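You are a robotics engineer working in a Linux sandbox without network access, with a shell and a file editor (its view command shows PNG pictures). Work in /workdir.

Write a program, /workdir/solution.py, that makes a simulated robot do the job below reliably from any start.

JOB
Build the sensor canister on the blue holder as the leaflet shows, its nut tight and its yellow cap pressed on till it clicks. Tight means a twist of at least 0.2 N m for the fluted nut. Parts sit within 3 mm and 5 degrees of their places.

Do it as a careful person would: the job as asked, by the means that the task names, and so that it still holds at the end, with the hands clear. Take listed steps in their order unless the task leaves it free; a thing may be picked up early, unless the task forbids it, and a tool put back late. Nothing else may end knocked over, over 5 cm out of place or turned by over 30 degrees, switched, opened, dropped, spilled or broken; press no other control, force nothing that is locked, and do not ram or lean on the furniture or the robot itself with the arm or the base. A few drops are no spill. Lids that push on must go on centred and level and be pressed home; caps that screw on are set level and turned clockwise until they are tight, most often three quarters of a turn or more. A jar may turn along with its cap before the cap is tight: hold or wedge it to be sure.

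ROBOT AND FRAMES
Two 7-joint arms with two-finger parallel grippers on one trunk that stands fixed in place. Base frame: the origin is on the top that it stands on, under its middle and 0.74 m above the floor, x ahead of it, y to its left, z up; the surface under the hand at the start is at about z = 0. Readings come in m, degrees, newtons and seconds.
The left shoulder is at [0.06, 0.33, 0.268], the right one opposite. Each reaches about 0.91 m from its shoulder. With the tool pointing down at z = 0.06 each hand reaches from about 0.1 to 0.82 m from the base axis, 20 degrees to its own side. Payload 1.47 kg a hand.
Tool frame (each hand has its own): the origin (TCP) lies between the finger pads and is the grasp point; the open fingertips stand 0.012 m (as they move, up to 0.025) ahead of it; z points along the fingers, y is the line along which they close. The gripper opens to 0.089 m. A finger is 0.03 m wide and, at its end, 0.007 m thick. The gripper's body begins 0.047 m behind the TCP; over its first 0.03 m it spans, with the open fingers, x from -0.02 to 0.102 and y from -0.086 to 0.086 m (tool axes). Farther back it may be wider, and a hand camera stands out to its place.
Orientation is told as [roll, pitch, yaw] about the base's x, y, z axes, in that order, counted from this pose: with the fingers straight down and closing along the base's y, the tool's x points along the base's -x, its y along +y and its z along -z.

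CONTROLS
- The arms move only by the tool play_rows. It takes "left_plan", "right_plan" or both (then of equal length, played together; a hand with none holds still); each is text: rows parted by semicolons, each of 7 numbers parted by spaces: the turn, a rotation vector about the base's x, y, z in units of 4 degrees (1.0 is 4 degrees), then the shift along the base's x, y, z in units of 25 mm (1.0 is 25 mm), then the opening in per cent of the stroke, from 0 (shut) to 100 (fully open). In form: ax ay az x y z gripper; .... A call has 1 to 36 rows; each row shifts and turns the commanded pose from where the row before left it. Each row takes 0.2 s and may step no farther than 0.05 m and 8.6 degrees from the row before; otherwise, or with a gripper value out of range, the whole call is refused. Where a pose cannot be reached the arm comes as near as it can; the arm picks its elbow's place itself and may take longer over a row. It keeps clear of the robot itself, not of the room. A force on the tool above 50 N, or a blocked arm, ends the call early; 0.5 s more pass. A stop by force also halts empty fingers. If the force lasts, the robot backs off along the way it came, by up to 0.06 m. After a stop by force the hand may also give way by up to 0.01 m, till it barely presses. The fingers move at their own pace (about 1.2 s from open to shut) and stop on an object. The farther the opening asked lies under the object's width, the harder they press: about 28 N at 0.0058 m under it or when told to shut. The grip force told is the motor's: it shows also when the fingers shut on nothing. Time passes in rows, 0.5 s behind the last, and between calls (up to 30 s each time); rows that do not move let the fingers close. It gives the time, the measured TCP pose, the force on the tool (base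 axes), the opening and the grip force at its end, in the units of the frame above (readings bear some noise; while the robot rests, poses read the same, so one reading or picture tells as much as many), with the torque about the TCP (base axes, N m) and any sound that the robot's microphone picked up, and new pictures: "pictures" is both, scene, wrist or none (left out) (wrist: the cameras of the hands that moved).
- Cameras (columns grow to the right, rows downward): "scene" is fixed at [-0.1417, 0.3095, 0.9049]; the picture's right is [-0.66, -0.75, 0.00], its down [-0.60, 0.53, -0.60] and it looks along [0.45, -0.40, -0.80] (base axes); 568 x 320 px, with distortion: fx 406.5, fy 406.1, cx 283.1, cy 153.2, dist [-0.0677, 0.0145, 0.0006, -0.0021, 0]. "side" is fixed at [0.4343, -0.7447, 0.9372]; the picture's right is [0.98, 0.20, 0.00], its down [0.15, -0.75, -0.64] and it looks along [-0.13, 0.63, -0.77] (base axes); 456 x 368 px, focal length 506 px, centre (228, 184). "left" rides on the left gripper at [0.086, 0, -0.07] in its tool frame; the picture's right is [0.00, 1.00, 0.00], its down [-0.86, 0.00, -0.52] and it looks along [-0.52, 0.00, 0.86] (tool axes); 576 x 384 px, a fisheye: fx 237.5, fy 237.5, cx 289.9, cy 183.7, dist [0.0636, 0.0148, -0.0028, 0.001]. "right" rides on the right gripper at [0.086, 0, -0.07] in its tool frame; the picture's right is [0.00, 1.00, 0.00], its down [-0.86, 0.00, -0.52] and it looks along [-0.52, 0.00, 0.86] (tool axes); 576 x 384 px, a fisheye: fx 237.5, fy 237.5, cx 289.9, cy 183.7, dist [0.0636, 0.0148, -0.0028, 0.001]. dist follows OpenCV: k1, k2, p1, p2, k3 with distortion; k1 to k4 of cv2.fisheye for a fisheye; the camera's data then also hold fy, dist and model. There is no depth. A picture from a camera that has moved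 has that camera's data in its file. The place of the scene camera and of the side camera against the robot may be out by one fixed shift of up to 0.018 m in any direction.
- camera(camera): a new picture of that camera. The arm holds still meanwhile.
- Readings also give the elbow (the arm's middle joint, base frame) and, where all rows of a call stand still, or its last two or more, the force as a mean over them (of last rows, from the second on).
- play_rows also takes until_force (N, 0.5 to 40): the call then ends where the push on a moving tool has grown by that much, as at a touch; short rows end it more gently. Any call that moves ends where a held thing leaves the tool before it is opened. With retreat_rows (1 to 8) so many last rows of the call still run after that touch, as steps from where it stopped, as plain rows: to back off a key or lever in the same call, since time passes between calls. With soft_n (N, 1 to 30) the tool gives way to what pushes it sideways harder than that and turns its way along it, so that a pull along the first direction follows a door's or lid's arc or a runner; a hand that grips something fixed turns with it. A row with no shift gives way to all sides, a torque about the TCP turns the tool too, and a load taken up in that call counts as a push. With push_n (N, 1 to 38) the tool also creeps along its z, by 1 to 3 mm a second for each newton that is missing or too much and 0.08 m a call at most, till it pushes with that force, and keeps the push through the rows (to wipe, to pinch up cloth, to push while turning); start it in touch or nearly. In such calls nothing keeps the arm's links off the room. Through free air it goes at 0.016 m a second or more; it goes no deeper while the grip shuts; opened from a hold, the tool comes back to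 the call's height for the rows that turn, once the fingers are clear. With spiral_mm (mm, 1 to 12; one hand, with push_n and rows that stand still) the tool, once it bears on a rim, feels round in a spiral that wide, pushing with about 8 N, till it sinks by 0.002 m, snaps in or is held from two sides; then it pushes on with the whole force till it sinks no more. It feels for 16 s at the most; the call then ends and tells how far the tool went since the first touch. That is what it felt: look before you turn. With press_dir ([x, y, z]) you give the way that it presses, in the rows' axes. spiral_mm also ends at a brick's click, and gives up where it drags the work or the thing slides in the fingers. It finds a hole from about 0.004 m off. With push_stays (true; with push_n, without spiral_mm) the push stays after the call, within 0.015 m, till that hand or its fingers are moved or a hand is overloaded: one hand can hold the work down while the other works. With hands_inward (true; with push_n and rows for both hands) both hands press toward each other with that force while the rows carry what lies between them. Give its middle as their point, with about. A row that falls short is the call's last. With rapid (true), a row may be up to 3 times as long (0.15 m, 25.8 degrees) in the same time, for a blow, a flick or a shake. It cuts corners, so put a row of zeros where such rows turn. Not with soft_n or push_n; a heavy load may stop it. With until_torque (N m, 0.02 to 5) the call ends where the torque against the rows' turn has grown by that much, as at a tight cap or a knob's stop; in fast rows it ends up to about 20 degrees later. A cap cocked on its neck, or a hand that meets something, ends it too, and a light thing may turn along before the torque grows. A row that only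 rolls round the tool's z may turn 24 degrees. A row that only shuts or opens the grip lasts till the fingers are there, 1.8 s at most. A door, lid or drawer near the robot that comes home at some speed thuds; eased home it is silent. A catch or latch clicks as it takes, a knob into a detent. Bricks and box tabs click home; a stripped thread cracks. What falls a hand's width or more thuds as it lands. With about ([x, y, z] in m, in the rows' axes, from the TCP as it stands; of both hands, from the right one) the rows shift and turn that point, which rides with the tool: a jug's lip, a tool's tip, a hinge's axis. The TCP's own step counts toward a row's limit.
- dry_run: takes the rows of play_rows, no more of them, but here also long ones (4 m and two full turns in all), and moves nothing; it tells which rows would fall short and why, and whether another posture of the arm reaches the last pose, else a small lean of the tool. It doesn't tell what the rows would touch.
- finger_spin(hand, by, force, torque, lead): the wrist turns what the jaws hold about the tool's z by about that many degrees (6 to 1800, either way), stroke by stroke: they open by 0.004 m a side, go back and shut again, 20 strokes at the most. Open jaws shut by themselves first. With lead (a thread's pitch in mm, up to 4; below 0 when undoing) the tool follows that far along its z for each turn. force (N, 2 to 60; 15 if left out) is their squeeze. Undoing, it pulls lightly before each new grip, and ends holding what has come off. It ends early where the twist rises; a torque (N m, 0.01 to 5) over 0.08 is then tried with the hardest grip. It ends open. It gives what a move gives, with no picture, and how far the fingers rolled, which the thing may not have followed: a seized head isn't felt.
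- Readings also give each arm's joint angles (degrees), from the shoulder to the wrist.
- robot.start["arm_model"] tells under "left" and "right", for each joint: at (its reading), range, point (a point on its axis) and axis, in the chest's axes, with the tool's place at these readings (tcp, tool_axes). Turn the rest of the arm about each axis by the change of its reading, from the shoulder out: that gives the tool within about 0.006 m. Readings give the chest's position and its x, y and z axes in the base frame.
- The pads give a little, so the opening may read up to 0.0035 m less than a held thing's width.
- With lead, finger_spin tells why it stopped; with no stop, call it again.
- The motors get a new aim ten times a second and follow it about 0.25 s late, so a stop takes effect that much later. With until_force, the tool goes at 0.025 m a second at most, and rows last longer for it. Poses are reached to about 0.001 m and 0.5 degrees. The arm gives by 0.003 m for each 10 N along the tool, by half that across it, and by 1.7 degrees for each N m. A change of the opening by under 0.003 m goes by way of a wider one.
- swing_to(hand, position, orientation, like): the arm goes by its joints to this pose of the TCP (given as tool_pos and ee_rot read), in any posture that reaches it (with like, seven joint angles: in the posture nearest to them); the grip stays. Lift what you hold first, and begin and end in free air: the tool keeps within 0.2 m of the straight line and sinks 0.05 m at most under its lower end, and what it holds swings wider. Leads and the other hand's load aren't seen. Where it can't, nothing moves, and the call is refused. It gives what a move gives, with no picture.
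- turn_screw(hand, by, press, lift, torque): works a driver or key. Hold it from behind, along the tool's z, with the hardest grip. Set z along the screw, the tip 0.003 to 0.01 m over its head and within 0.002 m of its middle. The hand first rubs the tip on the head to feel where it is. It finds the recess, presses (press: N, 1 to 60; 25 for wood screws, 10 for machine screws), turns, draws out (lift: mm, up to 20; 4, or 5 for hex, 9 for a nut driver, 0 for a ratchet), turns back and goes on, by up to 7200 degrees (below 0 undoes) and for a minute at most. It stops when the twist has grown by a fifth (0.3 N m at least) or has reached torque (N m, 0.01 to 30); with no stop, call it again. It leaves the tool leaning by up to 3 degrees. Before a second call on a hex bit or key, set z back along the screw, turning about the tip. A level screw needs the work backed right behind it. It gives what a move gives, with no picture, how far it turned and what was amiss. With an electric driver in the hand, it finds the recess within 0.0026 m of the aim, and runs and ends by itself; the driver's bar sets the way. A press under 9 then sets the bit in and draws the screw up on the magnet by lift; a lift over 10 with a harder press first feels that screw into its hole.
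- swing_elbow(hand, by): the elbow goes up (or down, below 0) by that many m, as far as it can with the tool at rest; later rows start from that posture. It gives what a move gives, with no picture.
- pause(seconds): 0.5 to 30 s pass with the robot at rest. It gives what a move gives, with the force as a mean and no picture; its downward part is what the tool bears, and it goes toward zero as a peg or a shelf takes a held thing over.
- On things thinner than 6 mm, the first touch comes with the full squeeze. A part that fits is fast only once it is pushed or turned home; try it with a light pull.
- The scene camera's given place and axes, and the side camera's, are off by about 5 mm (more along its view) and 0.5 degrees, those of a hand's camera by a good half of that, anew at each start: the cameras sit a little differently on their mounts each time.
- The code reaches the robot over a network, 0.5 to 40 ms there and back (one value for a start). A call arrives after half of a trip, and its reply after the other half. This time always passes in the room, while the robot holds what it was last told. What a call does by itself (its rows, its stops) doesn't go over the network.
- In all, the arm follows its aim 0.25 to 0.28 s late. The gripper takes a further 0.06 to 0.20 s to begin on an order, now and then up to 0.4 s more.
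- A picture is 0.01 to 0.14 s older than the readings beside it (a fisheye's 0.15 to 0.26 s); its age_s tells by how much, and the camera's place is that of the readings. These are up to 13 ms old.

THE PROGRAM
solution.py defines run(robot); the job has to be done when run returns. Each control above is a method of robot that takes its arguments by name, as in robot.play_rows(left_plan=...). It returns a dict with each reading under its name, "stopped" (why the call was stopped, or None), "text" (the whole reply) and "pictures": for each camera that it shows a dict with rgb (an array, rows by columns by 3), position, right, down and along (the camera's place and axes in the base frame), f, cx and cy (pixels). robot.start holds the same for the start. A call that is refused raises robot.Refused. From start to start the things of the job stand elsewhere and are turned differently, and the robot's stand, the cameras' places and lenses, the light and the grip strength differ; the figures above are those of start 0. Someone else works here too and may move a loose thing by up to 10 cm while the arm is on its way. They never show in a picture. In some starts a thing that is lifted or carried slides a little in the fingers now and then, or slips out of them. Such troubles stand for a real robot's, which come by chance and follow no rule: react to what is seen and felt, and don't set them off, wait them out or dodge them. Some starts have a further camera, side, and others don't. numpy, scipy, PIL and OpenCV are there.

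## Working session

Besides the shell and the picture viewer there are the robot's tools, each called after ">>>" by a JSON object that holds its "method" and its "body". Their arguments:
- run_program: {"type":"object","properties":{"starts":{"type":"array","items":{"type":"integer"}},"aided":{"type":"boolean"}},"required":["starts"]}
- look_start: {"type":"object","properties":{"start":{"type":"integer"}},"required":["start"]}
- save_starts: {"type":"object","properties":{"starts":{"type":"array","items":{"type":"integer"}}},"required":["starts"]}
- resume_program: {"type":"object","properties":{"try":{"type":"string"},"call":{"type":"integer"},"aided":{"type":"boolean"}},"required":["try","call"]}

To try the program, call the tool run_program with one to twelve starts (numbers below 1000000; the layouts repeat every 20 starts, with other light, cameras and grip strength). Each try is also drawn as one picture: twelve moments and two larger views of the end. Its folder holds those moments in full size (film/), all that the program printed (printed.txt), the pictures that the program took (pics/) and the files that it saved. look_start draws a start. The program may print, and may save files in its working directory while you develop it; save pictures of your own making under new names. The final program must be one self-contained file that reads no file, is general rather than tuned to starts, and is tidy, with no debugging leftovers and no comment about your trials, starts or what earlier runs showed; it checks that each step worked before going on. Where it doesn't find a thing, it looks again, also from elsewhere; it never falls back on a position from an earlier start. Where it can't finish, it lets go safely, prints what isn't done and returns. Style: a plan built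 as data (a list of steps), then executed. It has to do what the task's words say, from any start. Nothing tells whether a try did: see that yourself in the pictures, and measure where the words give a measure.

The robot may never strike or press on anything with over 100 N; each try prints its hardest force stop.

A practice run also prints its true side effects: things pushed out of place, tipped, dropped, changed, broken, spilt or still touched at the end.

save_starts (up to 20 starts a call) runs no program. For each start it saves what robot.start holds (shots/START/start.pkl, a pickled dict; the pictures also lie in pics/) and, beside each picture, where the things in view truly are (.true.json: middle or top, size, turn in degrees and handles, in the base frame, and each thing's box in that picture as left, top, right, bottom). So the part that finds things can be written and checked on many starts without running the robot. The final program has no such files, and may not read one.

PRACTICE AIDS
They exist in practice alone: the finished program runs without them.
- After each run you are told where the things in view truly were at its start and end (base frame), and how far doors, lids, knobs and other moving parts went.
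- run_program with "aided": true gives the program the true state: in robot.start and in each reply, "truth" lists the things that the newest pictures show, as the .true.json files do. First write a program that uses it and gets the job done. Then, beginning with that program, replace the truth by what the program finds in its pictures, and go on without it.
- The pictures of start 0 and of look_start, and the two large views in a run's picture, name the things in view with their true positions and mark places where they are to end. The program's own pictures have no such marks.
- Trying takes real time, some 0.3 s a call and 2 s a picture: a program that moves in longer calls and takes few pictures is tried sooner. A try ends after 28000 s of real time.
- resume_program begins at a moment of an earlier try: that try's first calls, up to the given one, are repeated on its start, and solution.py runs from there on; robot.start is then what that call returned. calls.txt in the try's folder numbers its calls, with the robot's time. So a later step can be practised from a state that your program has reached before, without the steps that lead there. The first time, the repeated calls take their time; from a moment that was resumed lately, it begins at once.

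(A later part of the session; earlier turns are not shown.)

```bash
cd /workdir; cat src/c_things.py src/d_find.py
```

```text
# ---------------------------------------------------------------- what things look like

BEVEL = 0.0008
HOLDER_HALF = vec(0.040, 0.045)
HOLDER_TOP = 0.0138


def block(low, high):
    return box_corners(np.array([[low, high]], float))[0]


def drum(radius, bottom, top):
    return np.vstack([circle(radius, z, 24).points for z in (bottom, top)])


def holder_edges(pose, eye):
    """The holder's outline: top edges on the far sides, bottom edges on the near ones."""
    x, y = HOLDER_HALF
    sides = [((x, -0.033), (x, 0.033), 20), ((0.030, y), (0.016, y), 6), ((-0.016, y), (-0.030, y), 6)]
    local_eye, edges = pose.local(eye), []
    for sign in (1, -1):
        for a, b, count in sides:
            a, b = sign * vec(*a), sign * vec(*b)
            near = (local_eye[:2] - a) @ vec(b[1] - a[1], a[0] - b[0]) > 0
            z = BEVEL if near else HOLDER_TOP
            edges.append(line([*a, z], [*b, z], count, 0.4 if near else 1.0))
    return moved(join(*edges), pose)


def drum_edges(radius, bottom, top, eye):
    """Edges of a cylinder along z as seen from eye: its outline, and the near rim where that stands apart."""
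    rim = circle(radius - BEVEL / 4, 0, 36 if radius > 0.005 else 12)
    sight = eye - rim.points - UP * (bottom + top) / 2
    side_pixels = 237 * (top - bottom) * (sight * rim.points)[:, :2].sum(1) / radius / (sight ** 2).sum(1)
    near, apart, edges = side_pixels > 0, side_pixels > 4, []
    for z, inward in ((bottom, 1), (top, -1)):
        if (z - eye[2]) * inward > 0:
            edges.append(Edges(rim.points + UP * z, rim.tangents, np.where(near, 0.7 * apart, 1.0)))
        else:
            edges.append(Edges(rim.points + UP * (z + inward * BEVEL), rim.tangents, near * (0.15 + 0.35 * apart)))
    if side_pixels.max() > 8:
        opening = np.degrees(np.arccos(radius / np.hypot(*eye[:2])))
        for angle in bearing(eye) + vec(-opening, opening):
            foot = about_z(angle) @ vec(radius, 0, 0)
            edges.append(line(foot + UP * (bottom + 0.002), foot + UP * (top - 0.002), 2 + int((top - bottom) / 0.006)))
    return join(*edges)


def in_sight(edges, eye, drums):
    """Those edges that none of the drums hides from eye."""
    rays = edges.points[:, None] + unit(eye - edges.points)[:, None] * np.geomspace(0.0015, 0.06, 14)[:, None]
    radial, z, seen = np.hypot(rays[..., 0], rays[..., 1]), rays[..., 2], edges.weights > 0
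    for radius, bottom, top in drums:
        seen &= ~((radial < radius - BEVEL) & (z > bottom + BEVEL / 2) & (z < top - BEVEL / 2)).any(1)
    return Edges(*(field[seen] for field in edges))


class Coloured:
    """The test for a part's colour: its tint (warm, green) and its range of brightness against the table's."""

    def has_colour(self, c):
        warm, green = c[..., 0] - c[..., 2], c[..., 1] - (c[..., 0] + c[..., 2]) / 2
        slack = 0.13 + 0.35 * np.hypot(*self.tint)
        low, high = self.brightness
        return ((np.hypot(warm - self.tint[0], 1.6 * (green - self.tint[1])) < slack)
                & (low < c.mean(-1)) & (c.mean(-1) < high))


class Round(Coloured, namedtuple('Round', 'name drums tint brightness width pinch')):
    """A round part: its drums (radius, bottom, top) from below, its colour,
    and its width at the height where the fingertips pinch it."""

    @property
    def radius(self):
        return self.drums[0][0]

    @property
    def height(self):
        return self.drums[-1][2]

    def marks(self, eye):
        """Edges on the end that faces eye."""
        return circle(BORE, self.height * (eye[2] > 0), 16, float(self is not CAP or eye[2] < 0))

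    def edges(self, pose, eye):
        eye = pose.local(eye)
        edges = join(self.marks(eye), *(drum_edges(*size, eye) for size in self.drums))
        return moved(in_sight(edges, eye, self.drums), pose)

    def blocks(self):
        return [drum(*size) for size in self.drums]

    def face(self):
        """Points at which the part shows its colour."""
        radius, _, top = self.drums[-1]
        return circle((radius + BORE) / 2, top, 16).points


class Foot(Round):
    """The foot: a drum with six slots, the first on its x axis, and the rod."""

    def marks(self, eye):
        arc = circle(0.030, FOOT_TOP, 60)
        slot = join(line([0.0214, -0.009, FOOT_TOP], [0.0214, 0.009, FOOT_TOP], 5),
                    Edges(*(field[[-3, -1, 1, 3]] for field in arc)),
                    *(line([0.0235, y, FOOT_TOP], [0.026, y, FOOT_TOP], 2) for y in (-0.0118, 0.0118)))
        return join(*(moved(slot, Pose.upright(0, 0, 0, yaw)) for yaw in range(0, 360, 60)))

    def blocks(self):
        return [drum(0.0175, 0, 0.008), drum(*self.drums[0])] + [
            drum(ROD_RADIUS, z, min(z + 0.02, ROD_LENGTH)) for z in np.arange(FOOT_TOP, ROD_LENGTH, 0.02)]

    def face(self):
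        return circle(0.013, FOOT_TOP, 16).points


class Stave(Coloured, namedtuple('Stave', 'name height tint brightness width')):
    """A stave: its origin is at its lower end and its pads face its x."""

    def edges(self, pose, eye, sunk=0.0):
        """Its outline and the creases at its ends, but for so much of its lower end."""
        eye, corners = pose.local(eye), np.c_[STAVE_SECTION, np.zeros(len(STAVE_SECTION))]
        following, edges = np.roll(corners, -1, 0), []
        facing = np.cross(eye - corners, following - corners)[:, 2] > 0
        ends = [(self.height, eye[2] > self.height)] + [(0, eye[2] < 0)] * (not sunk)
        for a, b, seen, seen_before in zip(corners, following, facing, np.roll(facing, 1)):
            count = 2 + int(np.linalg.norm(b - a) / 0.007)
            edges += [line(0.8 * a + 0.2 * b + UP * z, 0.2 * a + 0.8 * b + UP * z, count, 0.3 if seen == end_seen else 1)
                      for z, end_seen in ends if seen or end_seen]
            if seen != seen_before:
                edges.append(line(a + UP * (sunk + 0.005), a + UP * (self.height - 0.005), 10))
        return moved(join(*edges), pose)

    def blocks(self):
        half = vec(self.width, STAVE_WIDTH, 0) / 2
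        return [block(UP * z - half, UP * (z + 0.02) + half) for z in np.arange(5) * 0.02]

    def face(self):
        return grid([0.0], [-0.008, 0.008], np.linspace(0.03, 0.095, 8)).reshape(-1, 3)


BORE, FOOT_TOP, ROD_RADIUS, ROD_LENGTH = 0.0045, 0.028, 0.004, 0.157
FOOT = Foot('foot', [(0.033, 0.008, FOOT_TOP), (ROD_RADIUS, FOOT_TOP, ROD_LENGTH)], (0, 0), (-0.5, 1.0), 0.008, 0.105)
DISC = Round('ballast disc', [(0.018, 0, 0.012)], (1.15, 0.33), (-1.2, 0.5), 0.036, 0.002)
SPACER = Round('spacer', [(0.012, 0, 0.010)], (0.05, 0), (-0.15, 1.0), 0.024, 0.002)
BATTERY = Round('battery', [(0.018, 0, 0.014)], (-0.8, -0.07), (-1.2, 0.3), 0.036, 0.002)
BOARD = Round('logger board', [(0.019, 0, 0.003), (0.012, 0.003, 0.012)], (-0.1, 0.37), (-1.3, 0), 0.024, 0.0045)
LID = Round('lid', [(0.033, 0, 0.010), (0.014, 0.010, 0.023)], (0, 0), (-0.5, 1.0), 0.028, 0.0125)
NUT = Round('nut', [(0.0128, 0, 0.016)], (0, 0), (-1.8, -0.3), 0.0256, 0.003)
CAP = Round('cap', [(0.009, 0, 0.016)], (0.85, 0.28), (-0.6, 0.5), 0.018, 0.004)
STAVE = Stave('stave', 0.1, (1.0, -0.4), (-1.8, 0.2), 0.007)

STAVE_WIDTH = 0.021
STAVE_SECTION = vec((-3.5, -10.4), (1.5, -10.4), (3.3, 0), (1.5, 10.4), (-3.5, 10.4)) * MM
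RACK_PLACES = grid([-0.03, 0.03], [-0.055, 0, 0.055], [0.004]).reshape(-1, 3)
RACK_BLOCKS = [block((-0.049, -0.081, 0), (0.049, 0.081, 0.018)), block((-0.013, -0.104, 0), (0.013, 0.104, 0.008))]
HOLDER_BLOCKS = [block((-0.040, -0.045, 0), (0.040, 0.045, 0.014)), block((-0.012, -0.067, 0), (0.012, 0.067, 0.008))]
LEAFLET_WIDTH, LEAFLET_SLOPE = 0.42, vec(0.1855, 0, 0.265)


def rack_edges(pose, eye):
    return join(*(STAVE.edges(pose @ Pose.upright(*place, 180), eye, 0.02) for place in RACK_PLACES))


def leaflet_edges(pose, eye):
    """The sheet's outline; its origin is the middle of its lower edge and it leans along its x."""
    side = vec(0, LEAFLET_WIDTH / 2, 0)
    return moved(join(line(-0.95 * side, 0.95 * side, 30),
                      *(line(s * side, s * side + LEAFLET_SLOPE, 20) for s in (1, -1))), pose)


def finger_edges(tool, eye):
    """Outline of the fully open fingers, as the hand's own camera sees it."""
    strokes = [((12, 45.05, 12.2), (-11, 45.6, 12.2), 10), ((-15, 44.7, 7), (-15, 44.7, -21), 12),
               ((15, 48, 10.1), (15, 51, 10.1), 5), ((15, 52.05, 8), (15, 52.05, 1), 5)]
    return moved(join(*(line(vec(*a) * (MM, s * MM, MM), vec(*b) * (MM, s * MM, MM), count)
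                        for a, b, count in strokes for s in (1, -1))), tool)


def is_holder_blue(c):
    return (c[..., 2] - c[..., 0] > 0.15) & (c[..., 2] - c[..., 1] < 0.35) & (c[..., 0] < -0.15)


def is_stave_red(c):
    return (c[..., 0] - c[..., 1] > 0.35) & (c[..., 1] - c[..., 2] < 0.25)


# ---------------------------------------------------------------- finding things

def work_area(step, z=0.0):
    return grid(np.arange(-0.05, 0.8, step), np.arange(-0.8, 0.55, step), [z])[:, :, 0]


def colour_votes(views, points, test):
    """Share of the views in which the colour at each point passes the test."""
    seen = np.array([v.shows(points) for v in views])
    passed = np.array([test(v.colours(points)) for v in views])
    return (passed & seen).sum(0) / (seen.sum(0) + 0.5)


def sight_fingers(views):
    """Shifts one camera's mount until the open fingers appear where they are."""
    views, lens = [v.unmasked() for v in views], views[0].lens
    for reach, step in ((9, 1.0), (1, 0.25)):
        steps = np.arange(-reach, reach + step / 2, step)
        errors = grid(steps, steps, steps).reshape(-1, 3)
        score = sum(edge_support(v, finger_edges(v.tool, None), -errors * MM @ (v.tool @ CAMERA_MOUNT).R.T, 0.3)[0]
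                    for v in views[:2])
        lens.correct(lens.error + np.r_[errors[score.argmax()], 0, 0, 0])


def calibrate(views, landmarks):
    """Fits the cameras' mounts to the open fingers and to landmarks (edge model, pose). Returns their poses."""
    lenses = list(dict.fromkeys(v.lens for v in views))
    spread = np.r_[np.tile([5, 5, 5, 0.5, 0.5, 0.5], len(lenses)), np.tile([20, 20, 5], len(landmarks))]
    x = np.concatenate([lens.error for lens in lenses] + [np.zeros(3 * len(landmarks))])

    def poses_of(y):
        for k, lens in enumerate(lenses):
            lens.correct(y[6 * k:6 * k + 6])
        return [Pose(pose.p + vec(dx, dy, 0) * MM, about_z(yaw) @ pose.R)
                for (_, pose), (dx, dy, yaw) in zip(landmarks, y[6 * len(lenses):].reshape(-1, 3))]

    for reach in (3, 1.5, 1.5):
        poses, sightings = poses_of(x), []
        for view in views:
            shapes = [model(pose, view.camera.p) for (model, _), pose in zip(landmarks, poses)]
            fingers = finger_edges(view.tool, None)
            found = zip(nearest_edges(view, join(*shapes), reach), nearest_edges(view.unmasked(), fingers, reach))
            sightings.append((view, [pose.local(e.points) for pose, e in zip(poses, shapes)], fingers.points,
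                              *map(np.concatenate, found)))

        def misses(y):
            at, parts = poses_of(y), [y / spread]
            for view, local_points, finger_points, uv, normals, weights in sightings:
                points = np.concatenate([pose.world(p) for pose, p in zip(at, local_points)] + [finger_points])
                parts.append(((view.project(points) - uv) * normals).sum(1) * weights)
            return np.concatenate(parts)

        x = least_squares(misses, x, loss='soft_l1', f_scale=0.3, x_scale=spread, max_nfev=8).x
    return poses_of(x)


def coloured_patch(views, test, z, width):
    """Middle of the square of this width on the level z that shows most of a colour, and that share."""
    points = work_area(0.005, z)
    votes = ndimage.uniform_filter(colour_votes(views, points, test) ** 2, int(width / 0.005))
    return points[votes >= 0.9 * votes.max()].mean(0), votes.max()


def best_pose(views, model, x, y, yaws, reach, step, z=0.0):
    pose, _ = max((best_shift(views, model, Pose.upright(x, y, z, yaw), reach, step) for yaw in yaws),
                  key=lambda trial: trial[1])
    return fit_upright(views, model, pose, turns=True)


def find_holder(views):
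    """The holder's pose, its x pointing away from the robot, or None."""
    middle, share = coloured_patch(views, is_holder_blue, HOLDER_TOP, 0.065)
    near = best_views(views, middle, 3)
    if share < 0.2 or not near:
        return None
    pose = best_pose(near, holder_edges, *middle[:2], range(-72, 108, 6), 0.016, 0.002)
    return pose if match(near, holder_edges, pose)[0] > 0.35 else None


def find_rack(views, holder):
    """The pose of the rack with its six staves, or None."""
    middle, _ = coloured_patch(views, is_stave_red, 0.09, 0.15)
    near = best_views(views, middle, 4)
    if not near:
        return None
    pose = best_pose(near, rack_edges, *middle[:2], (holder.yaw, holder.yaw + 90), 0.045, 0.003)
    return pose if match(near, rack_edges, pose)[0] > 0.25 else None


def find_leaflet(views, holder):
    """The pose of the leaflet that stands behind the holder, or None."""
    def lower_edge(pose, eye):
        return moved(line([0, -0.15, 0], [0, 0.15, 0], 30), pose)

    def slide(model, pose, axis, distances):
        shifts = np.outer(distances, pose.R[:, axis])
        scores = match(views, model, pose, shifts)
        return pose.shifted(shifts[scores.argmax()]), scores.max()

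    pose, _ = max((slide(lower_edge, holder @ Pose.upright(0, 0, 0, yaw), 0, np.arange(0.07, 0.3, 0.0015))
                   for yaw in np.arange(-15, 15.1, 0.75)), key=lambda trial: trial[1])
    pose, _ = slide(leaflet_edges, pose, 1, np.arange(-0.25, 0.25, 0.0015))
    pose = fit_upright(views, leaflet_edges, pose, turns=True)
    return pose if match(views, leaflet_edges, pose)[0] > 0.3 else None


def bare_table(view):
    """Mask of the pixels that show the empty table."""
    image = np.log(cv2.GaussianBlur(view.image, (0, 0), 1.0))
    slope = np.hypot(cv2.Sobel(image, -1, 1, 0), cv2.Sobel(image, -1, 0, 1)).max(-1) / 8
    tint = cv2.blur(np.ptp(cv2.blur(image, (3, 3)), axis=-1), (3, 3))
    regions, count = ndimage.label(ndimage.binary_erosion((slope < 0.03) & (tint < 0.08) & (view.open > 0)))
    sizes = np.bincount(regions.ravel())
    sizes[0] = 0
    return ndimage.binary_dilation(regions == sizes.argmax()).astype(np.uint8)


def clutter_heights(views, cells, levels):
    """How high things may stand on each cell: up to the first level that a sight of the bare table crosses."""
    masks = [bare_table(v) for v in views]
    heights, hidden = np.zeros(len(cells)), np.arange(len(cells))
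    for level, above in zip(levels, levels[1:]):
        points = cells[hidden] + UP * level
        hidden = hidden[sum(sample(mask, v.project(points), cv2.INTER_NEAREST) for v, mask in zip(views, masks)) == 0]
        heights[hidden] = above
    return heights


def top_view(views, low, high, z, step=0.0015):
    """The views' colours on the level z between two corners, the sharpest view counting most."""
    shape = np.ceil((high - low) / step / 8).astype(int) * 8
    coarse = grid(*(low[k] + (np.arange(0, shape[k], 8) + 3.5) * step for k in (0, 1)), [z])[:, :, 0]
    total, weight = np.zeros((*shape, 3), np.float32), np.full((*shape, 1), 1e-9, np.float32)
    for view in views:
        sight = view.camera.p - coarse
        sharpness = np.maximum(sight[..., 2], 0) / np.linalg.norm(sight, axis=-1) ** 3
        uv, w = (cv2.resize(a.astype(np.float32), tuple(shape[::-1])) for a in (view.project(coarse), sharpness ** 4))
        w = (w * sample(cv2.erode(view.open, None).astype(np.float32), uv))[..., None]
        total += w * sample(view.image, uv)
        weight += w
    return np.log(total / weight + 1e-3)


def round_spots(views, kind, low, high, count, step=0.0015):
    """Places whose top view shows a rim of the kind's size around its colour, best first."""
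    image = top_view(views, low, high, kind.drums[0][2], step)
    gradient = cv2.Sobel(image, -1, 0, 1) / 8 + 1j * cv2.Sobel(image, -1, 1, 0) / 8
    direction = (gradient ** 2).sum(-1) / ((np.abs(gradient) ** 2).sum(-1) + 0.002)
    radius = kind.radius / step
    z = grid(*[np.arange(-int(radius) - 3, int(radius) + 4)] * 2) @ [1, 1j]
    band = np.exp(-0.5 * (np.abs(z) - radius) ** 2)
    rim = band / band.sum() * unit(z[..., None].view(float)).view(complex)[..., 0] ** 2
    score = sum(cv2.filter2D(np.float32(part(direction)), -1, np.float32(part(rim))) for part in (np.real, np.imag))
    inside = np.float32((np.abs(z) < radius) & (np.abs(z) >= BORE / step))
    score *= np.sqrt(cv2.filter2D(np.float32(kind.has_colour(image)), -1, inside / inside.sum()).clip(0))
    cells = np.argwhere((score == ndimage.maximum_filter(score, 11)) & (score > 0.15))
    cells = cells[np.argsort(-score[tuple(cells.T)])[:count]]
    return [Pose.upright(*(low + cell * step)) for cell in cells]


def best_views(views, point, count):
    """Those views that show the point from near and from above."""
    def coarseness(view):
        sight = view.camera.p - point
        return np.linalg.norm(sight) ** 3 / max(sight[2], 1e-3)
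    return sorted((v for v in views if v.shows(point)), key=coarseness)[:count]


def likeness(views, kind, pose):
    """How well (up to 1) the pictures agree with a part of this kind at this pose."""
    face = pose.world(kind.face())
    return match(views, kind.edges, pose)[0] * min(1.0, 1.5 * colour_votes(views, face, kind.has_colour).mean())


def find_round(views, kind, low=vec(-0.03, -0.75), high=vec(0.75, 0.5), count=5):
    """Candidates (likeness, pose) for parts of this kind standing on the table, best first."""
    found = []
    for pose in round_spots(views, kind, low, high, count):
        near = best_views(views, pose.p + UP * kind.drums[0][2], 4)
        if near:
            yaws = range(0, 60, 5) if kind is FOOT else [0]
            pose = best_pose(near, kind.edges, *pose.p[:2], yaws, 0.003, 0.001)
            found.append((likeness(near, kind, pose), pose))
    return sorted(found, key=lambda candidate: -candidate[0])
```

```bash
cd /workdir; cat src/e_arm.py src/f_space.py src/g_scene.py src/h_pilot.py
```

```text
# ---------------------------------------------------------------- the arms

STROKE = 0.089
MAX_ROWS = 36


class Slip(Trouble):
    """A part has left the fingers; its pose is where it would be had it stayed."""

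    def __init__(self, arm, part):
        super().__init__(f'the {part.kind.name} slipped out of the fingers')
        self.arm, self.part = arm, part


class Chain:
    """An arm's kinematics."""

    LINK_RADII = vec(0.075, 0.075, 0.075, 0.06, 0.055, 0.045, 0.075)

    def __init__(self, model, chest):
        self.at, self.limits = np.array(model['at']), np.array(model['range'])
        self.points, self.axes = chest.world(model['point']), unit(np.array(model['axis'])) @ chest.R.T
        self.tool = chest @ Pose(vec(*model['tcp']), Rotation.from_matrix(np.transpose(model['tool_axes'])).as_matrix())
        self.shoulder = self.points[0]

    def forward(self, joints):
        """The tool's pose, a point on each joint's axis, and those axes."""
        frame, points, axes = Pose.upright(0, 0), [], []
        for point, axis, angle in zip(self.points, self.axes, joints - self.at):
            points.append(frame.world(point))
            axes.append(frame.R @ axis)
            rotation = turn(axis * angle)
            frame = frame @ Pose(point - rotation @ point, rotation)
        return frame @ self.tool, np.array(points), np.array(axes)

    def solve(self, pose, near=None):
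        """Joint angles for the pose, or None: near the given ones, else well inside their range with the elbow up."""
        upright = vec(bearing(pose.p - self.shoulder) * self.axes[0, 2], 0, 0, 110, 0, 70, 0)
        joints, free = np.array(upright if near is None else near), [0, 1, 3, 4, 5, 6]
        for _ in range(40):
            tool, points, axes = self.forward(joints)
            miss = np.r_[pose.p - tool.p, 0.3 * np.radians(turn_between(tool.R, pose.R))]
            if np.linalg.norm(miss) < 1e-4:
                if near is not None:
                    return joints
                joints[6] = wrap(joints[6])
                inside = (joints > self.limits[:, 0] + 6) & (joints < self.limits[:, 1] - 6)
                return joints if inside.all() and joints[3] > 25 and abs(joints[4]) < 110 else None
            jacobian = np.vstack([np.cross(axes, tool.p - points).T, 0.3 * axes.T])[:, free]
            step = np.degrees(jacobian.T @ np.linalg.solve(jacobian @ jacobian.T + 1e-4 * np.eye(6), miss))
            joints[free] += step * min(1, 25 / (np.abs(step[:5]).max() + 1e-9))
        return None

    def links(self, joints):
        """The tool's pose, and balls (x, y, z, radius) that cover the arm from its shoulder to its palm."""
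        tool, points, _ = self.forward(joints)
        knots = np.c_[np.vstack([points[[0, 2, 3, 4, 6]], tool.world([[0, 0, -0.16], [0.02, 0, -0.08]])]), self.LINK_RADII]
        return tool, np.vstack([np.linspace(a, b, n, endpoint=False)
                                for a, b, n in zip(knots, knots[1:], (5, 1, 8, 3, 2, 1))] + [knots[-1]])


class Arm:
    """One arm with its gripper and camera; readings is shared by both arms."""

    def __init__(self, robot, readings, name):
        self.robot, self.readings, self.name = robot, readings, name
        chest = Pose(vec(*readings['chest position']), np.transpose(readings['chest axes']))
        self.chain = Chain(readings['arm_model'][name], chest)
        self.lens = Lens(readings['pictures'][name])
        self.aim, self.opening, self.load = self.tool, STROKE, None

    def read(self, name):
        return np.array(self.readings[f'{self.name}_{name}'])

    @property
    def tool(self):
        return Pose(self.read('tool_pos'), Rotation.from_euler('xyz', self.read('ee_rot'), degrees=True).as_matrix() @ FINGERS_DOWN)

    @property
    def gap(self):
        return float(self.read('finger_gap'))

    @property
    def joints(self):
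        return self.read('joint angles')

    def call(self, control, goal, **arguments):
        """Runs a control that is to end at goal. Returns whether the hand got there."""
        reply = control(**arguments)
        self.readings.update(reply)
        tool = self.tool
        arrived = (not reply['stopped'] and np.linalg.norm(tool.p - goal.p) < 0.006
                   and np.linalg.norm(turn_between(tool.R, goal.R)) < 3)
        self.aim = goal if arrived else tool
        if self.load and self.gap < self.load.kind.width - 0.004:
            lost, self.load = self.load, None
            lost.pose = tool @ lost.grip
            raise Slip(self, lost)
        return arrived

    def play(self, poses, **options):
        """Plays one row to each pose. Returns whether the hand got to the last."""
        for first in range(0, len(poses), MAX_ROWS):
            batch = poses[first:first + MAX_ROWS]
            rows = [[*turn_between(a.R, b.R) / 4, *(b.p - a.p) / 0.025, 100 * min(self.opening / STROKE, 1)]
                    for a, b in zip([self.aim] + batch, batch)]
            plan = ';'.join(' '.join(f'{value:.5f}' for value in row) for row in rows)
            if not self.call(self.robot.play_rows, batch[-1], **{f'{self.name}_plan': plan}, **options):
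                return False
        return True

    def way_to(self, goal, step, start=None, eased=False):
        """Poses along the straight way to goal, at most step and 8 degrees apart."""
        start = start or self.aim
        shift, rotation = goal.p - start.p, turn_between(start.R, goal.R)
        count = max(np.linalg.norm(shift) / step, np.linalg.norm(rotation) / 8) * (1.6 if eased else 1)
        shares = np.linspace(0, 1, int(count) + 2)[1:]
        return [Pose(start.p + s * shift, turn(s * rotation) @ start.R)
                for s in ((1 - np.cos(np.pi * shares)) / 2 if eased else shares)]

    def move(self, goal, step=0.04):
        """Moves straight through free air."""
        if not self.play(self.way_to(goal, step, eased=True)):
            raise Trouble(f'the {self.name} arm was stopped on its way')

    def feel(self, *legs, force=4.0):
        """Moves along legs (pose, step per row) until a touch. Returns whether there was one."""
        poses = []
        for goal, step in legs:
            poses += self.way_to(goal, step, poses[-1] if poses else None)
        return not self.play(poses, until_force=force)

    def swing(self, goal, joints):
        """Goes by the joints to goal, or, where that is refused, the same way in rows."""
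        angles = Rotation.from_matrix(goal.R @ FINGERS_DOWN).as_euler('xyz', degrees=True)
        try:
            arrived = self.call(self.robot.swing_to, goal, hand=self.name, position=goal.p.tolist(),
                                orientation=angles.tolist(), like=joints.tolist())
        except self.robot.Refused:
            postures, poses = np.linspace(self.joints, joints, int(np.abs(joints - self.joints).max() / 6) + 2), []
            for pose in [self.chain.forward(posture)[0] for posture in postures[1:-1]] + [goal]:
                poses += self.way_to(pose, 0.04, poses[-1] if poses else None)
            arrived = self.play(poses)
        if not arrived:
            raise Trouble(f'the {self.name} arm was stopped on its way')

    def set_fingers(self, opening):
        self.opening = opening
        self.play([self.aim])

    def release(self, room=0.010):
        self.load = None
        self.set_fingers(self.gap + room)

    def look(self):
        """A picture of the hand's camera, taken once the arm has come to rest."""
        self.play([self.aim], pictures='wrist')
        return View(self.lens, self.readings['pictures'][self.name]['rgb'], self.tool, self.gap)


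# ---------------------------------------------------------------- free space

MAP_LOW, MAP_STEP, MAP_SHAPE = vec(-0.3, -0.95), 0.002, (640, 880)
BALL = unit(np.array([p for p in grid(*[[-1.0, 0, 1]] * 3).reshape(-1, 3) if p.any()]))


def map_cells(points):
    return np.round((points[:, :2] - MAP_LOW) / MAP_STEP).astype(np.int32)


def height_map(blocks):
    """The heights of convex blocks, each given by points on it."""
    heights = np.zeros(MAP_SHAPE, np.float32)
    for points in sorted(blocks, key=lambda b: b[:, 2].max()):
        cv2.fillConvexPoly(heights, cv2.convexHull(map_cells(points)[:, ::-1].copy()), points[:, 2].max())
    return heights


@lru_cache(32)
def hand_skin(gap_mm, spacing):
    """Points on the hand's surface, in the tool frame."""
    faces = []
    for low, high in hand_boxes(gap_mm * MM):
        points = grid(*(np.linspace(a, b, int((b - a) / spacing) + 2) for a, b in zip(low, high)))
        outer = np.ones(points.shape[:3], bool)
        outer[1:-1, 1:-1, 1:-1] = False
        faces.append(points[outer])
    return np.vstack(faces)


class Space:
    """What stands in the room, as a map of heights: straight above a free pose all is free."""

    def __init__(self, heights):
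        self.heights, self.grown = heights, {}

    def clears(self, points, margin):
        if margin not in self.grown:
            size = 2 * round(margin / MAP_STEP) + 1
            self.grown[margin] = cv2.dilate(self.heights + np.float32(margin) * (self.heights > 0),
                                            cv2.getStructuringElement(cv2.MORPH_ELLIPSE, (size, size)))
        cells = map_cells(points).clip(0, np.subtract(MAP_SHAPE, 1))
        return bool((points[:, 2] > self.grown[margin][tuple(cells.T)]).all())

    def clears_hand(self, tool, gap, margin):
        return self.clears(tool.world(hand_skin(round(gap / MM), 0.005 + margin / 2)), margin)

    def clears_links(self, balls, other_balls):
        """Whether an arm keeps off the room and off the other arm."""
        gaps = np.linalg.norm(balls[:, None, :3] - other_balls[:, :3], axis=-1) - balls[:, 3:] - other_balls[:, 3]
        outer = balls[4:-2]
        return gaps.min() > 0 and self.clears((outer[:, None, :3] + outer[:, None, 3:] * BALL).reshape(-1, 3), 0.012)


# ---------------------------------------------------------------- what is known of the table

LOOSE_KINDS = [FOOT, LID, DISC, DISC, BATTERY, BOARD, CAP, SPACER, NUT]
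CLUTTER_LEVELS = vec(0.006, 0.012, 0.02, 0.03, 0.045, 0.06, 0.08, 0.1, 0.125, 0.15, 0.2, 0.25)


class Part:
    """A part at its pose; while it is held, grip is its pose in the tool's frame."""

    def __init__(self, kind, pose):
        self.kind, self.pose, self.grip, self.failed_grasps = kind, pose, None, []

    def blocks(self):
        return [self.pose.world(points) for points in self.kind.blocks()]


class Scene:
    """The fixtures, the loose parts and the parts built in so far."""

    def __init__(self, shoulders):
        self.shoulders = shoulders
        self.holder = self.rack = self.leaflet = None
        self.loose, self.built = [], []
        self.fixtures = self.clutter = np.zeros(MAP_SHAPE, np.float32)

    def fixture_blocks(self):
        blocks = [self.holder.world(points) for points in HOLDER_BLOCKS]
        blocks += [self.rack.world(points) for points in RACK_BLOCKS]
        blocks += [drum(0.065, 0, 0.34) + (*shoulder[:2], 0) for shoulder in self.shoulders]
        blocks += [drum(0.08, 0, 0.06), drum(0.06, 0, 0.13), drum(0.025, 0, 1.0) - (0.015, 0, 0)]
        if self.leaflet:
            half, (depth, _, height) = LEAFLET_WIDTH / 2 + 0.004, LEAFLET_SLOPE
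            blocks += [self.leaflet.world(block((share * depth - 0.003, -half, 0), (depth, half, share * height + 0.004)))
                       for share in np.linspace(0, 1, 60)]
            wall = self.holder.local(self.leaflet.p)[0] + depth
            blocks.append(self.holder.world(block((wall, -2, 0), (2, 2, 2))))
        return blocks

    def map_clutter(self, views):
        """Maps the fixtures, and whatever else the views show on the table."""
        self.fixtures = height_map(self.fixture_blocks())
        known = np.maximum(self.fixtures, height_map([b for part in self.loose + self.built for b in part.blocks()]))
        unknown = ndimage.distance_transform_edt(known[::2, ::2] == 0) * 2 * MAP_STEP > 0.02
        cells = np.argwhere(unknown)
        points = np.c_[MAP_LOW + cells * 2 * MAP_STEP, np.zeros(len(cells))]
        watched = sum(view.shows(points).astype(int) for view in views) >= 2
        heights = np.zeros(unknown.shape, np.float32)
        heights[tuple(cells[watched].T)] = clutter_heights(views, points[watched], CLUTTER_LEVELS)
        self.clutter = cv2.resize(cv2.morphologyEx(heights, cv2.MORPH_OPEN, None), MAP_SHAPE[::-1],
                                  interpolation=cv2.INTER_NEAREST)

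    def space(self, without=(), clutter=True):
        parts = height_map([b for part in self.loose + self.built if part not in without for b in part.blocks()])
        return Space(np.maximum(np.maximum(self.fixtures, parts), self.clutter * clutter))

    def screened(self, view, part=None):
        """The view without the tall things that may hide a part on the table."""
        blocks = [points for other in self.loose + self.built if other is not part and other.kind.height > 0.05
                  for points in other.blocks()]
        if self.leaflet:
            corners = grid([0.0], np.linspace(-0.5, 0.5, 5) * LEAFLET_WIDTH, [0.0])[0] + np.outer(np.linspace(0, 1, 4), LEAFLET_SLOPE)
            blocks += [self.leaflet.world(corners[i:i + 2, j:j + 2]) for i in range(4) for j in range(3)]
        return view.without(blocks)

    def is_vacant(self, place, part=None):
        """Whether no other known thing stands at this place."""
        taken = any(flat_distance(place, other.pose.p) < 0.025 for other in self.loose if other is not part)
        cell = map_cells(place[None])[0].clip(0, np.subtract(MAP_SHAPE, 1))
        return not taken and self.fixtures[tuple(cell)] == 0


# ---------------------------------------------------------------- planning moves

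TRAVEL_HEIGHTS = (0.22, 0.25, 0.29, 0.33, 0.38, 0.43)
YAWS = range(0, 360, 15)
TILTS = (0, -8, 8, -16, 16, -24, 24, -32, 32)
Grasp = namedtuple('Grasp', 'arm tool opening')


def raised(pose, height):
    return pose.shifted(UP * max(0.0, height - pose.p[2]))


def levels_above(pose):
    return [raised(pose, height) for height in sorted({max(height, pose.p[2]) for height in TRAVEL_HEIGHTS})]


def pinches(part):
    """Ways to pinch an upright round part: their cost, and the tool's pose with the fingers' lower corners low."""
    kind = part.kind
    room = kind.height - kind.pinch
    for tilt, offset in product(TILTS, (0,) if kind is FOOT else (0, -0.008, 0.008)):
        rise = (0.015 + np.sign(tilt) * offset) * np.sin(np.radians(abs(tilt)))
        if room - rise < 0.0035:
            continue
        depth = 0.015 * (kind is FOOT and tilt != 0)
        for yaw in YAWS:
            rotation = attitude(yaw, tilt)
            place = part.pose.p + UP * (kind.pinch + rise + depth) - rotation @ vec(offset, 0, tip_reach(kind.width) - depth)
            yield 0.6 * (tilt != 0) + abs(tilt) / 16 + 0.5 * (offset != 0) + rise / room, Pose(place, rotation)


def stave_grip(side):
    """A stave's pose in the tool's frame: held by a top corner with the hand leaning 30 degrees along its width."""
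    rotation = attitude(90 * side, -30).T
    up, outward = rotation[:, 2], -side * rotation[:, 1]
    corner = vec(0.015, 0, tip_reach(STAVE.width))
    return Pose(corner + up * (0.014 - STAVE.height) - outward * 0.0046, rotation)


class Pilot:
    """Chooses postures and ways that keep both arms off the room and off each other."""

    def __init__(self, arms, scene):
        self.arms, self.scene, self.active = arms, scene, arms[-1]

    def other(self, arm):
        return self.arms[1 - self.arms.index(arm)]

    def posture(self, arm, tool, space):
        """Joint angles that reach the pose with the links in the clear, or None."""
        joints = arm.chain.solve(tool)
        x, y, _ = self.other(arm).chain.shoulder
        post = np.array([(x, y, z, 0.07) for z in np.arange(0.05, 0.55, 0.05)])
        return joints if joints is not None and space.clears_links(arm.chain.links(joints)[1], post) else None

    def strain(self, arm, joints):
        """The cost of a stretched or folded elbow and of a hand that is near an arm's column."""
        tool, points, _ = arm.chain.forward(joints)
        hand = np.vstack([points[[4, 6]], tool.world([[0, 0, -0.1], [0, 0, 0], [0.09, 0, -0.085]])])
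        nearness = max((vec(0.22, 0.22, 0.22, 0.19, 0.18)
                        - np.hypot(flat_distance(hand, each.chain.shoulder), (hand[:, 2] - 0.3).clip(0))).max()
                       for each in self.arms)
        return max(0, abs(joints[3] - 125) - 40) / 40 + max(0, nearness) / 0.012

    def choose(self, options, space):
        """The best option (cost, arm, tool poses, anything) that is in reach, or None.

        To the cost come a change of arms, long swings and strained postures."""
        best, lowest, postures = None, np.inf, {}
        for option in sorted(options, key=lambda option: option[0]):
            cost, arm, tools = option[:3]
            cost, before = cost + 0.5 * (arm is not self.active), arm.joints
            for tool in tools:
                key = arm.name, tool.p.tobytes(), tool.R.tobytes()
                if cost < lowest - 0.1 and key not in postures:
                    postures[key] = self.posture(arm, tool, space)
                joints = postures.get(key)
                if joints is None:
                    break
                cost, before = cost + self.strain(arm, joints) + np.abs(joints - before).max() / 500, joints
            else:
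                if cost < lowest:
                    best, lowest = option, cost
        return best

    @staticmethod
    def squeeze(space, tool, width):
        """The cost of the hand's nearness to things at this pose and the opening to use there, or None."""
        fit = None
        for cost, room, margin in ((2.5, 0.008, 0.003), (0.7, 0.012, 0.006), (0, 0.014, 0.012)):
            if not space.clears_hand(tool, width + room, margin):
                break
            fit = cost, width + room
        return fit

    def grasp_round(self, part):
        for clutter in (True, False):
            space, options = self.scene.space([part], clutter), []
            for cost, tool in pinches(part):
                fit = self.squeeze(space, tool, part.kind.width)
                sight = np.linspace(part.pose.p + UP * 0.02, (tool @ CAMERA_MOUNT).p + UP * 0.03, 30)
                cost += 0.8 * (not space.clears(sight, 0.008))
                for arm in self.arms if fit else ():
                    failed = sum(grasp.arm is arm and np.linalg.norm(turn_between(grasp.tool.R, tool.R)) < 25
                                 for grasp in part.failed_grasps)
                    if 0.12 < flat_distance(tool.p, arm.chain.shoulder) < 0.75:
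                        options.append((cost + fit[0] + 4 * failed, arm, [tool, raised(tool, TRAVEL_HEIGHTS[1])], fit[1]))
            best = self.choose(options, space)
            if best:
                return Grasp(best[1], best[2][0], best[3])
        raise Trouble(f'no hand can get at the {part.kind.name}')

    def grasp_stave(self, staves, seats):
        """The farthest stave that can be brought to one of the seats, the grasp for it and that seat."""
        def order(stave):
            return len(stave.failed_grasps), -min(flat_distance(stave.pose.p, arm.chain.shoulder) for arm in self.arms)

        for stave in sorted(staves, key=order):
            space, options = self.scene.space([stave], clutter=False), []
            for side in (1, -1):
                tool = stave.pose @ stave_grip(side).inverse()
                fit = self.squeeze(space, tool, STAVE.width)
                for arm, seat in product(self.arms, seats if fit else ()):
                    placed = seat @ stave_grip(side).inverse()
                    tools = [tool, raised(tool, TRAVEL_HEIGHTS[1]), placed, raised(placed, TRAVEL_HEIGHTS[2])]
                    options.append((fit[0], arm, tools, seat))
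            best = self.choose(options, space)
            if best:
                return stave, Grasp(best[1], best[2][0], STAVE.width + 0.011), best[3]
        raise Trouble('no hand can get at a stave')

    def placing(self, arm, seats):
        """Of these poses for the held part, the one that the arm reaches best."""
        space = self.scene.space(self.scene.built, clutter=False)
        options = [(0, arm, [tool, raised(tool, TRAVEL_HEIGHTS[2])], seat) for seat in seats
                   for tool in [seat @ arm.load.grip.inverse()] if space.clears_hand(tool, arm.gap + 0.01, 0.003)]
        best = self.choose(options, space)
        if not best:
            raise Trouble(f'the {arm.load.kind.name} cannot be brought to its place in this grip')
        return best[3]

    @staticmethod
    def sweep(arm, first, last, space, avoid):
        """The balls that the arm sweeps between two postures, or None if it would come too near something."""
        hand = hand_skin(round(max(arm.gap, arm.opening) / MM), 0.012)
        if arm.load:
            hand = np.vstack([hand, arm.load.grip.world(np.vstack(arm.load.kind.blocks()))])
        count = int(np.abs((last - first) * (2, 2, 1, 2, 1, 1, 0.5)).max() / 4) + 2
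        swept, off = [], False
        for index, joints in enumerate(np.linspace(first, last, count)):
            tool, balls = arm.chain.links(joints)
            margin = 0.02 if 5 < index < count - 6 else 0.004
            clear = space.clears_links(balls, avoid)
            if off and not clear or not space.clears(tool.world(hand) - UP * (0.02 - margin), margin):
                return None
            off |= clear
            swept.append(balls)
        return np.vstack(swept) if off else None

    def way(self, arm, goal, space, avoid):
        """The lowest swing from above the hand to above goal: both ends, the last joints and the balls swept."""
        starts = [(pose, arm.chain.solve(pose, arm.joints)) for pose in levels_above(arm.aim)]
        ends = [(pose, arm.chain.solve(pose)) for pose in levels_above(goal)]
        for (start, first), (end, last) in sorted(product(starts, ends), key=lambda pair: sum(e[0].p[2] ** 2 for e in pair)):
            swept = None if first is None or last is None else self.sweep(arm, first, last, space, avoid)
            if swept is not None:
                return start, end, last, swept
        return None

    def follow(self, arm, start, end, joints):
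        if start.p[2] > arm.aim.p[2] + 0.002:
            arm.move(start)
        arm.swing(end, joints)

    def make_way(self, arm, needed, space):
        """Parks the arm away from the balls that the other one needs, unless it is so already."""
        def room(balls):
            return (np.linalg.norm(balls[3:, None, :3] - needed[:, :3], axis=-1) - balls[3:, 3:] - needed[:, 3]).min()

        if room(arm.chain.links(arm.joints)[1]) > 0.04:
            return
        parks = []
        for azimuth in range(-75, 76, 15):
            for radius in (0.27, 0.34, 0.42):
                tool = Pose(arm.chain.shoulder * (1, 1, 0) + about_z(azimuth) @ vec(radius, 0, 0.3), attitude(azimuth + 180))
                joints = self.posture(arm, tool, space)
                if joints is not None and space.clears_hand(tool, arm.gap, 0.02):
                    parks.append((room(arm.chain.links(joints)[1]), tool))
        other = self.other(arm)
        for _, tool in sorted(parks, key=lambda park: -park[0]):
            way = self.way(arm, tool, space, other.chain.links(other.joints)[1])
            if way:
                return self.follow(arm, *way[:3])
        raise Trouble(f'the {arm.name} arm cannot make way')

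    def approach(self, arm, goal, opening=None):
        """Brings the hand to a free pose straight above goal; empty fingers take the opening by the next row."""
        if opening:
            arm.opening = opening
            if arm.gap > opening + 0.015:
                arm.play([arm.aim])
        space, nothing = self.scene.space(), np.array([[0, 0, 9.0, 0]])
        way, final = self.way(arm, goal, space, nothing), arm.chain.solve(goal)
        if not way or final is None:
            raise Trouble(f'the {arm.name} arm finds no way')
        self.make_way(self.other(arm), np.vstack([way[3], arm.chain.links(final)[1]]), space)
        self.follow(arm, *way[:3])
        self.active = arm
```

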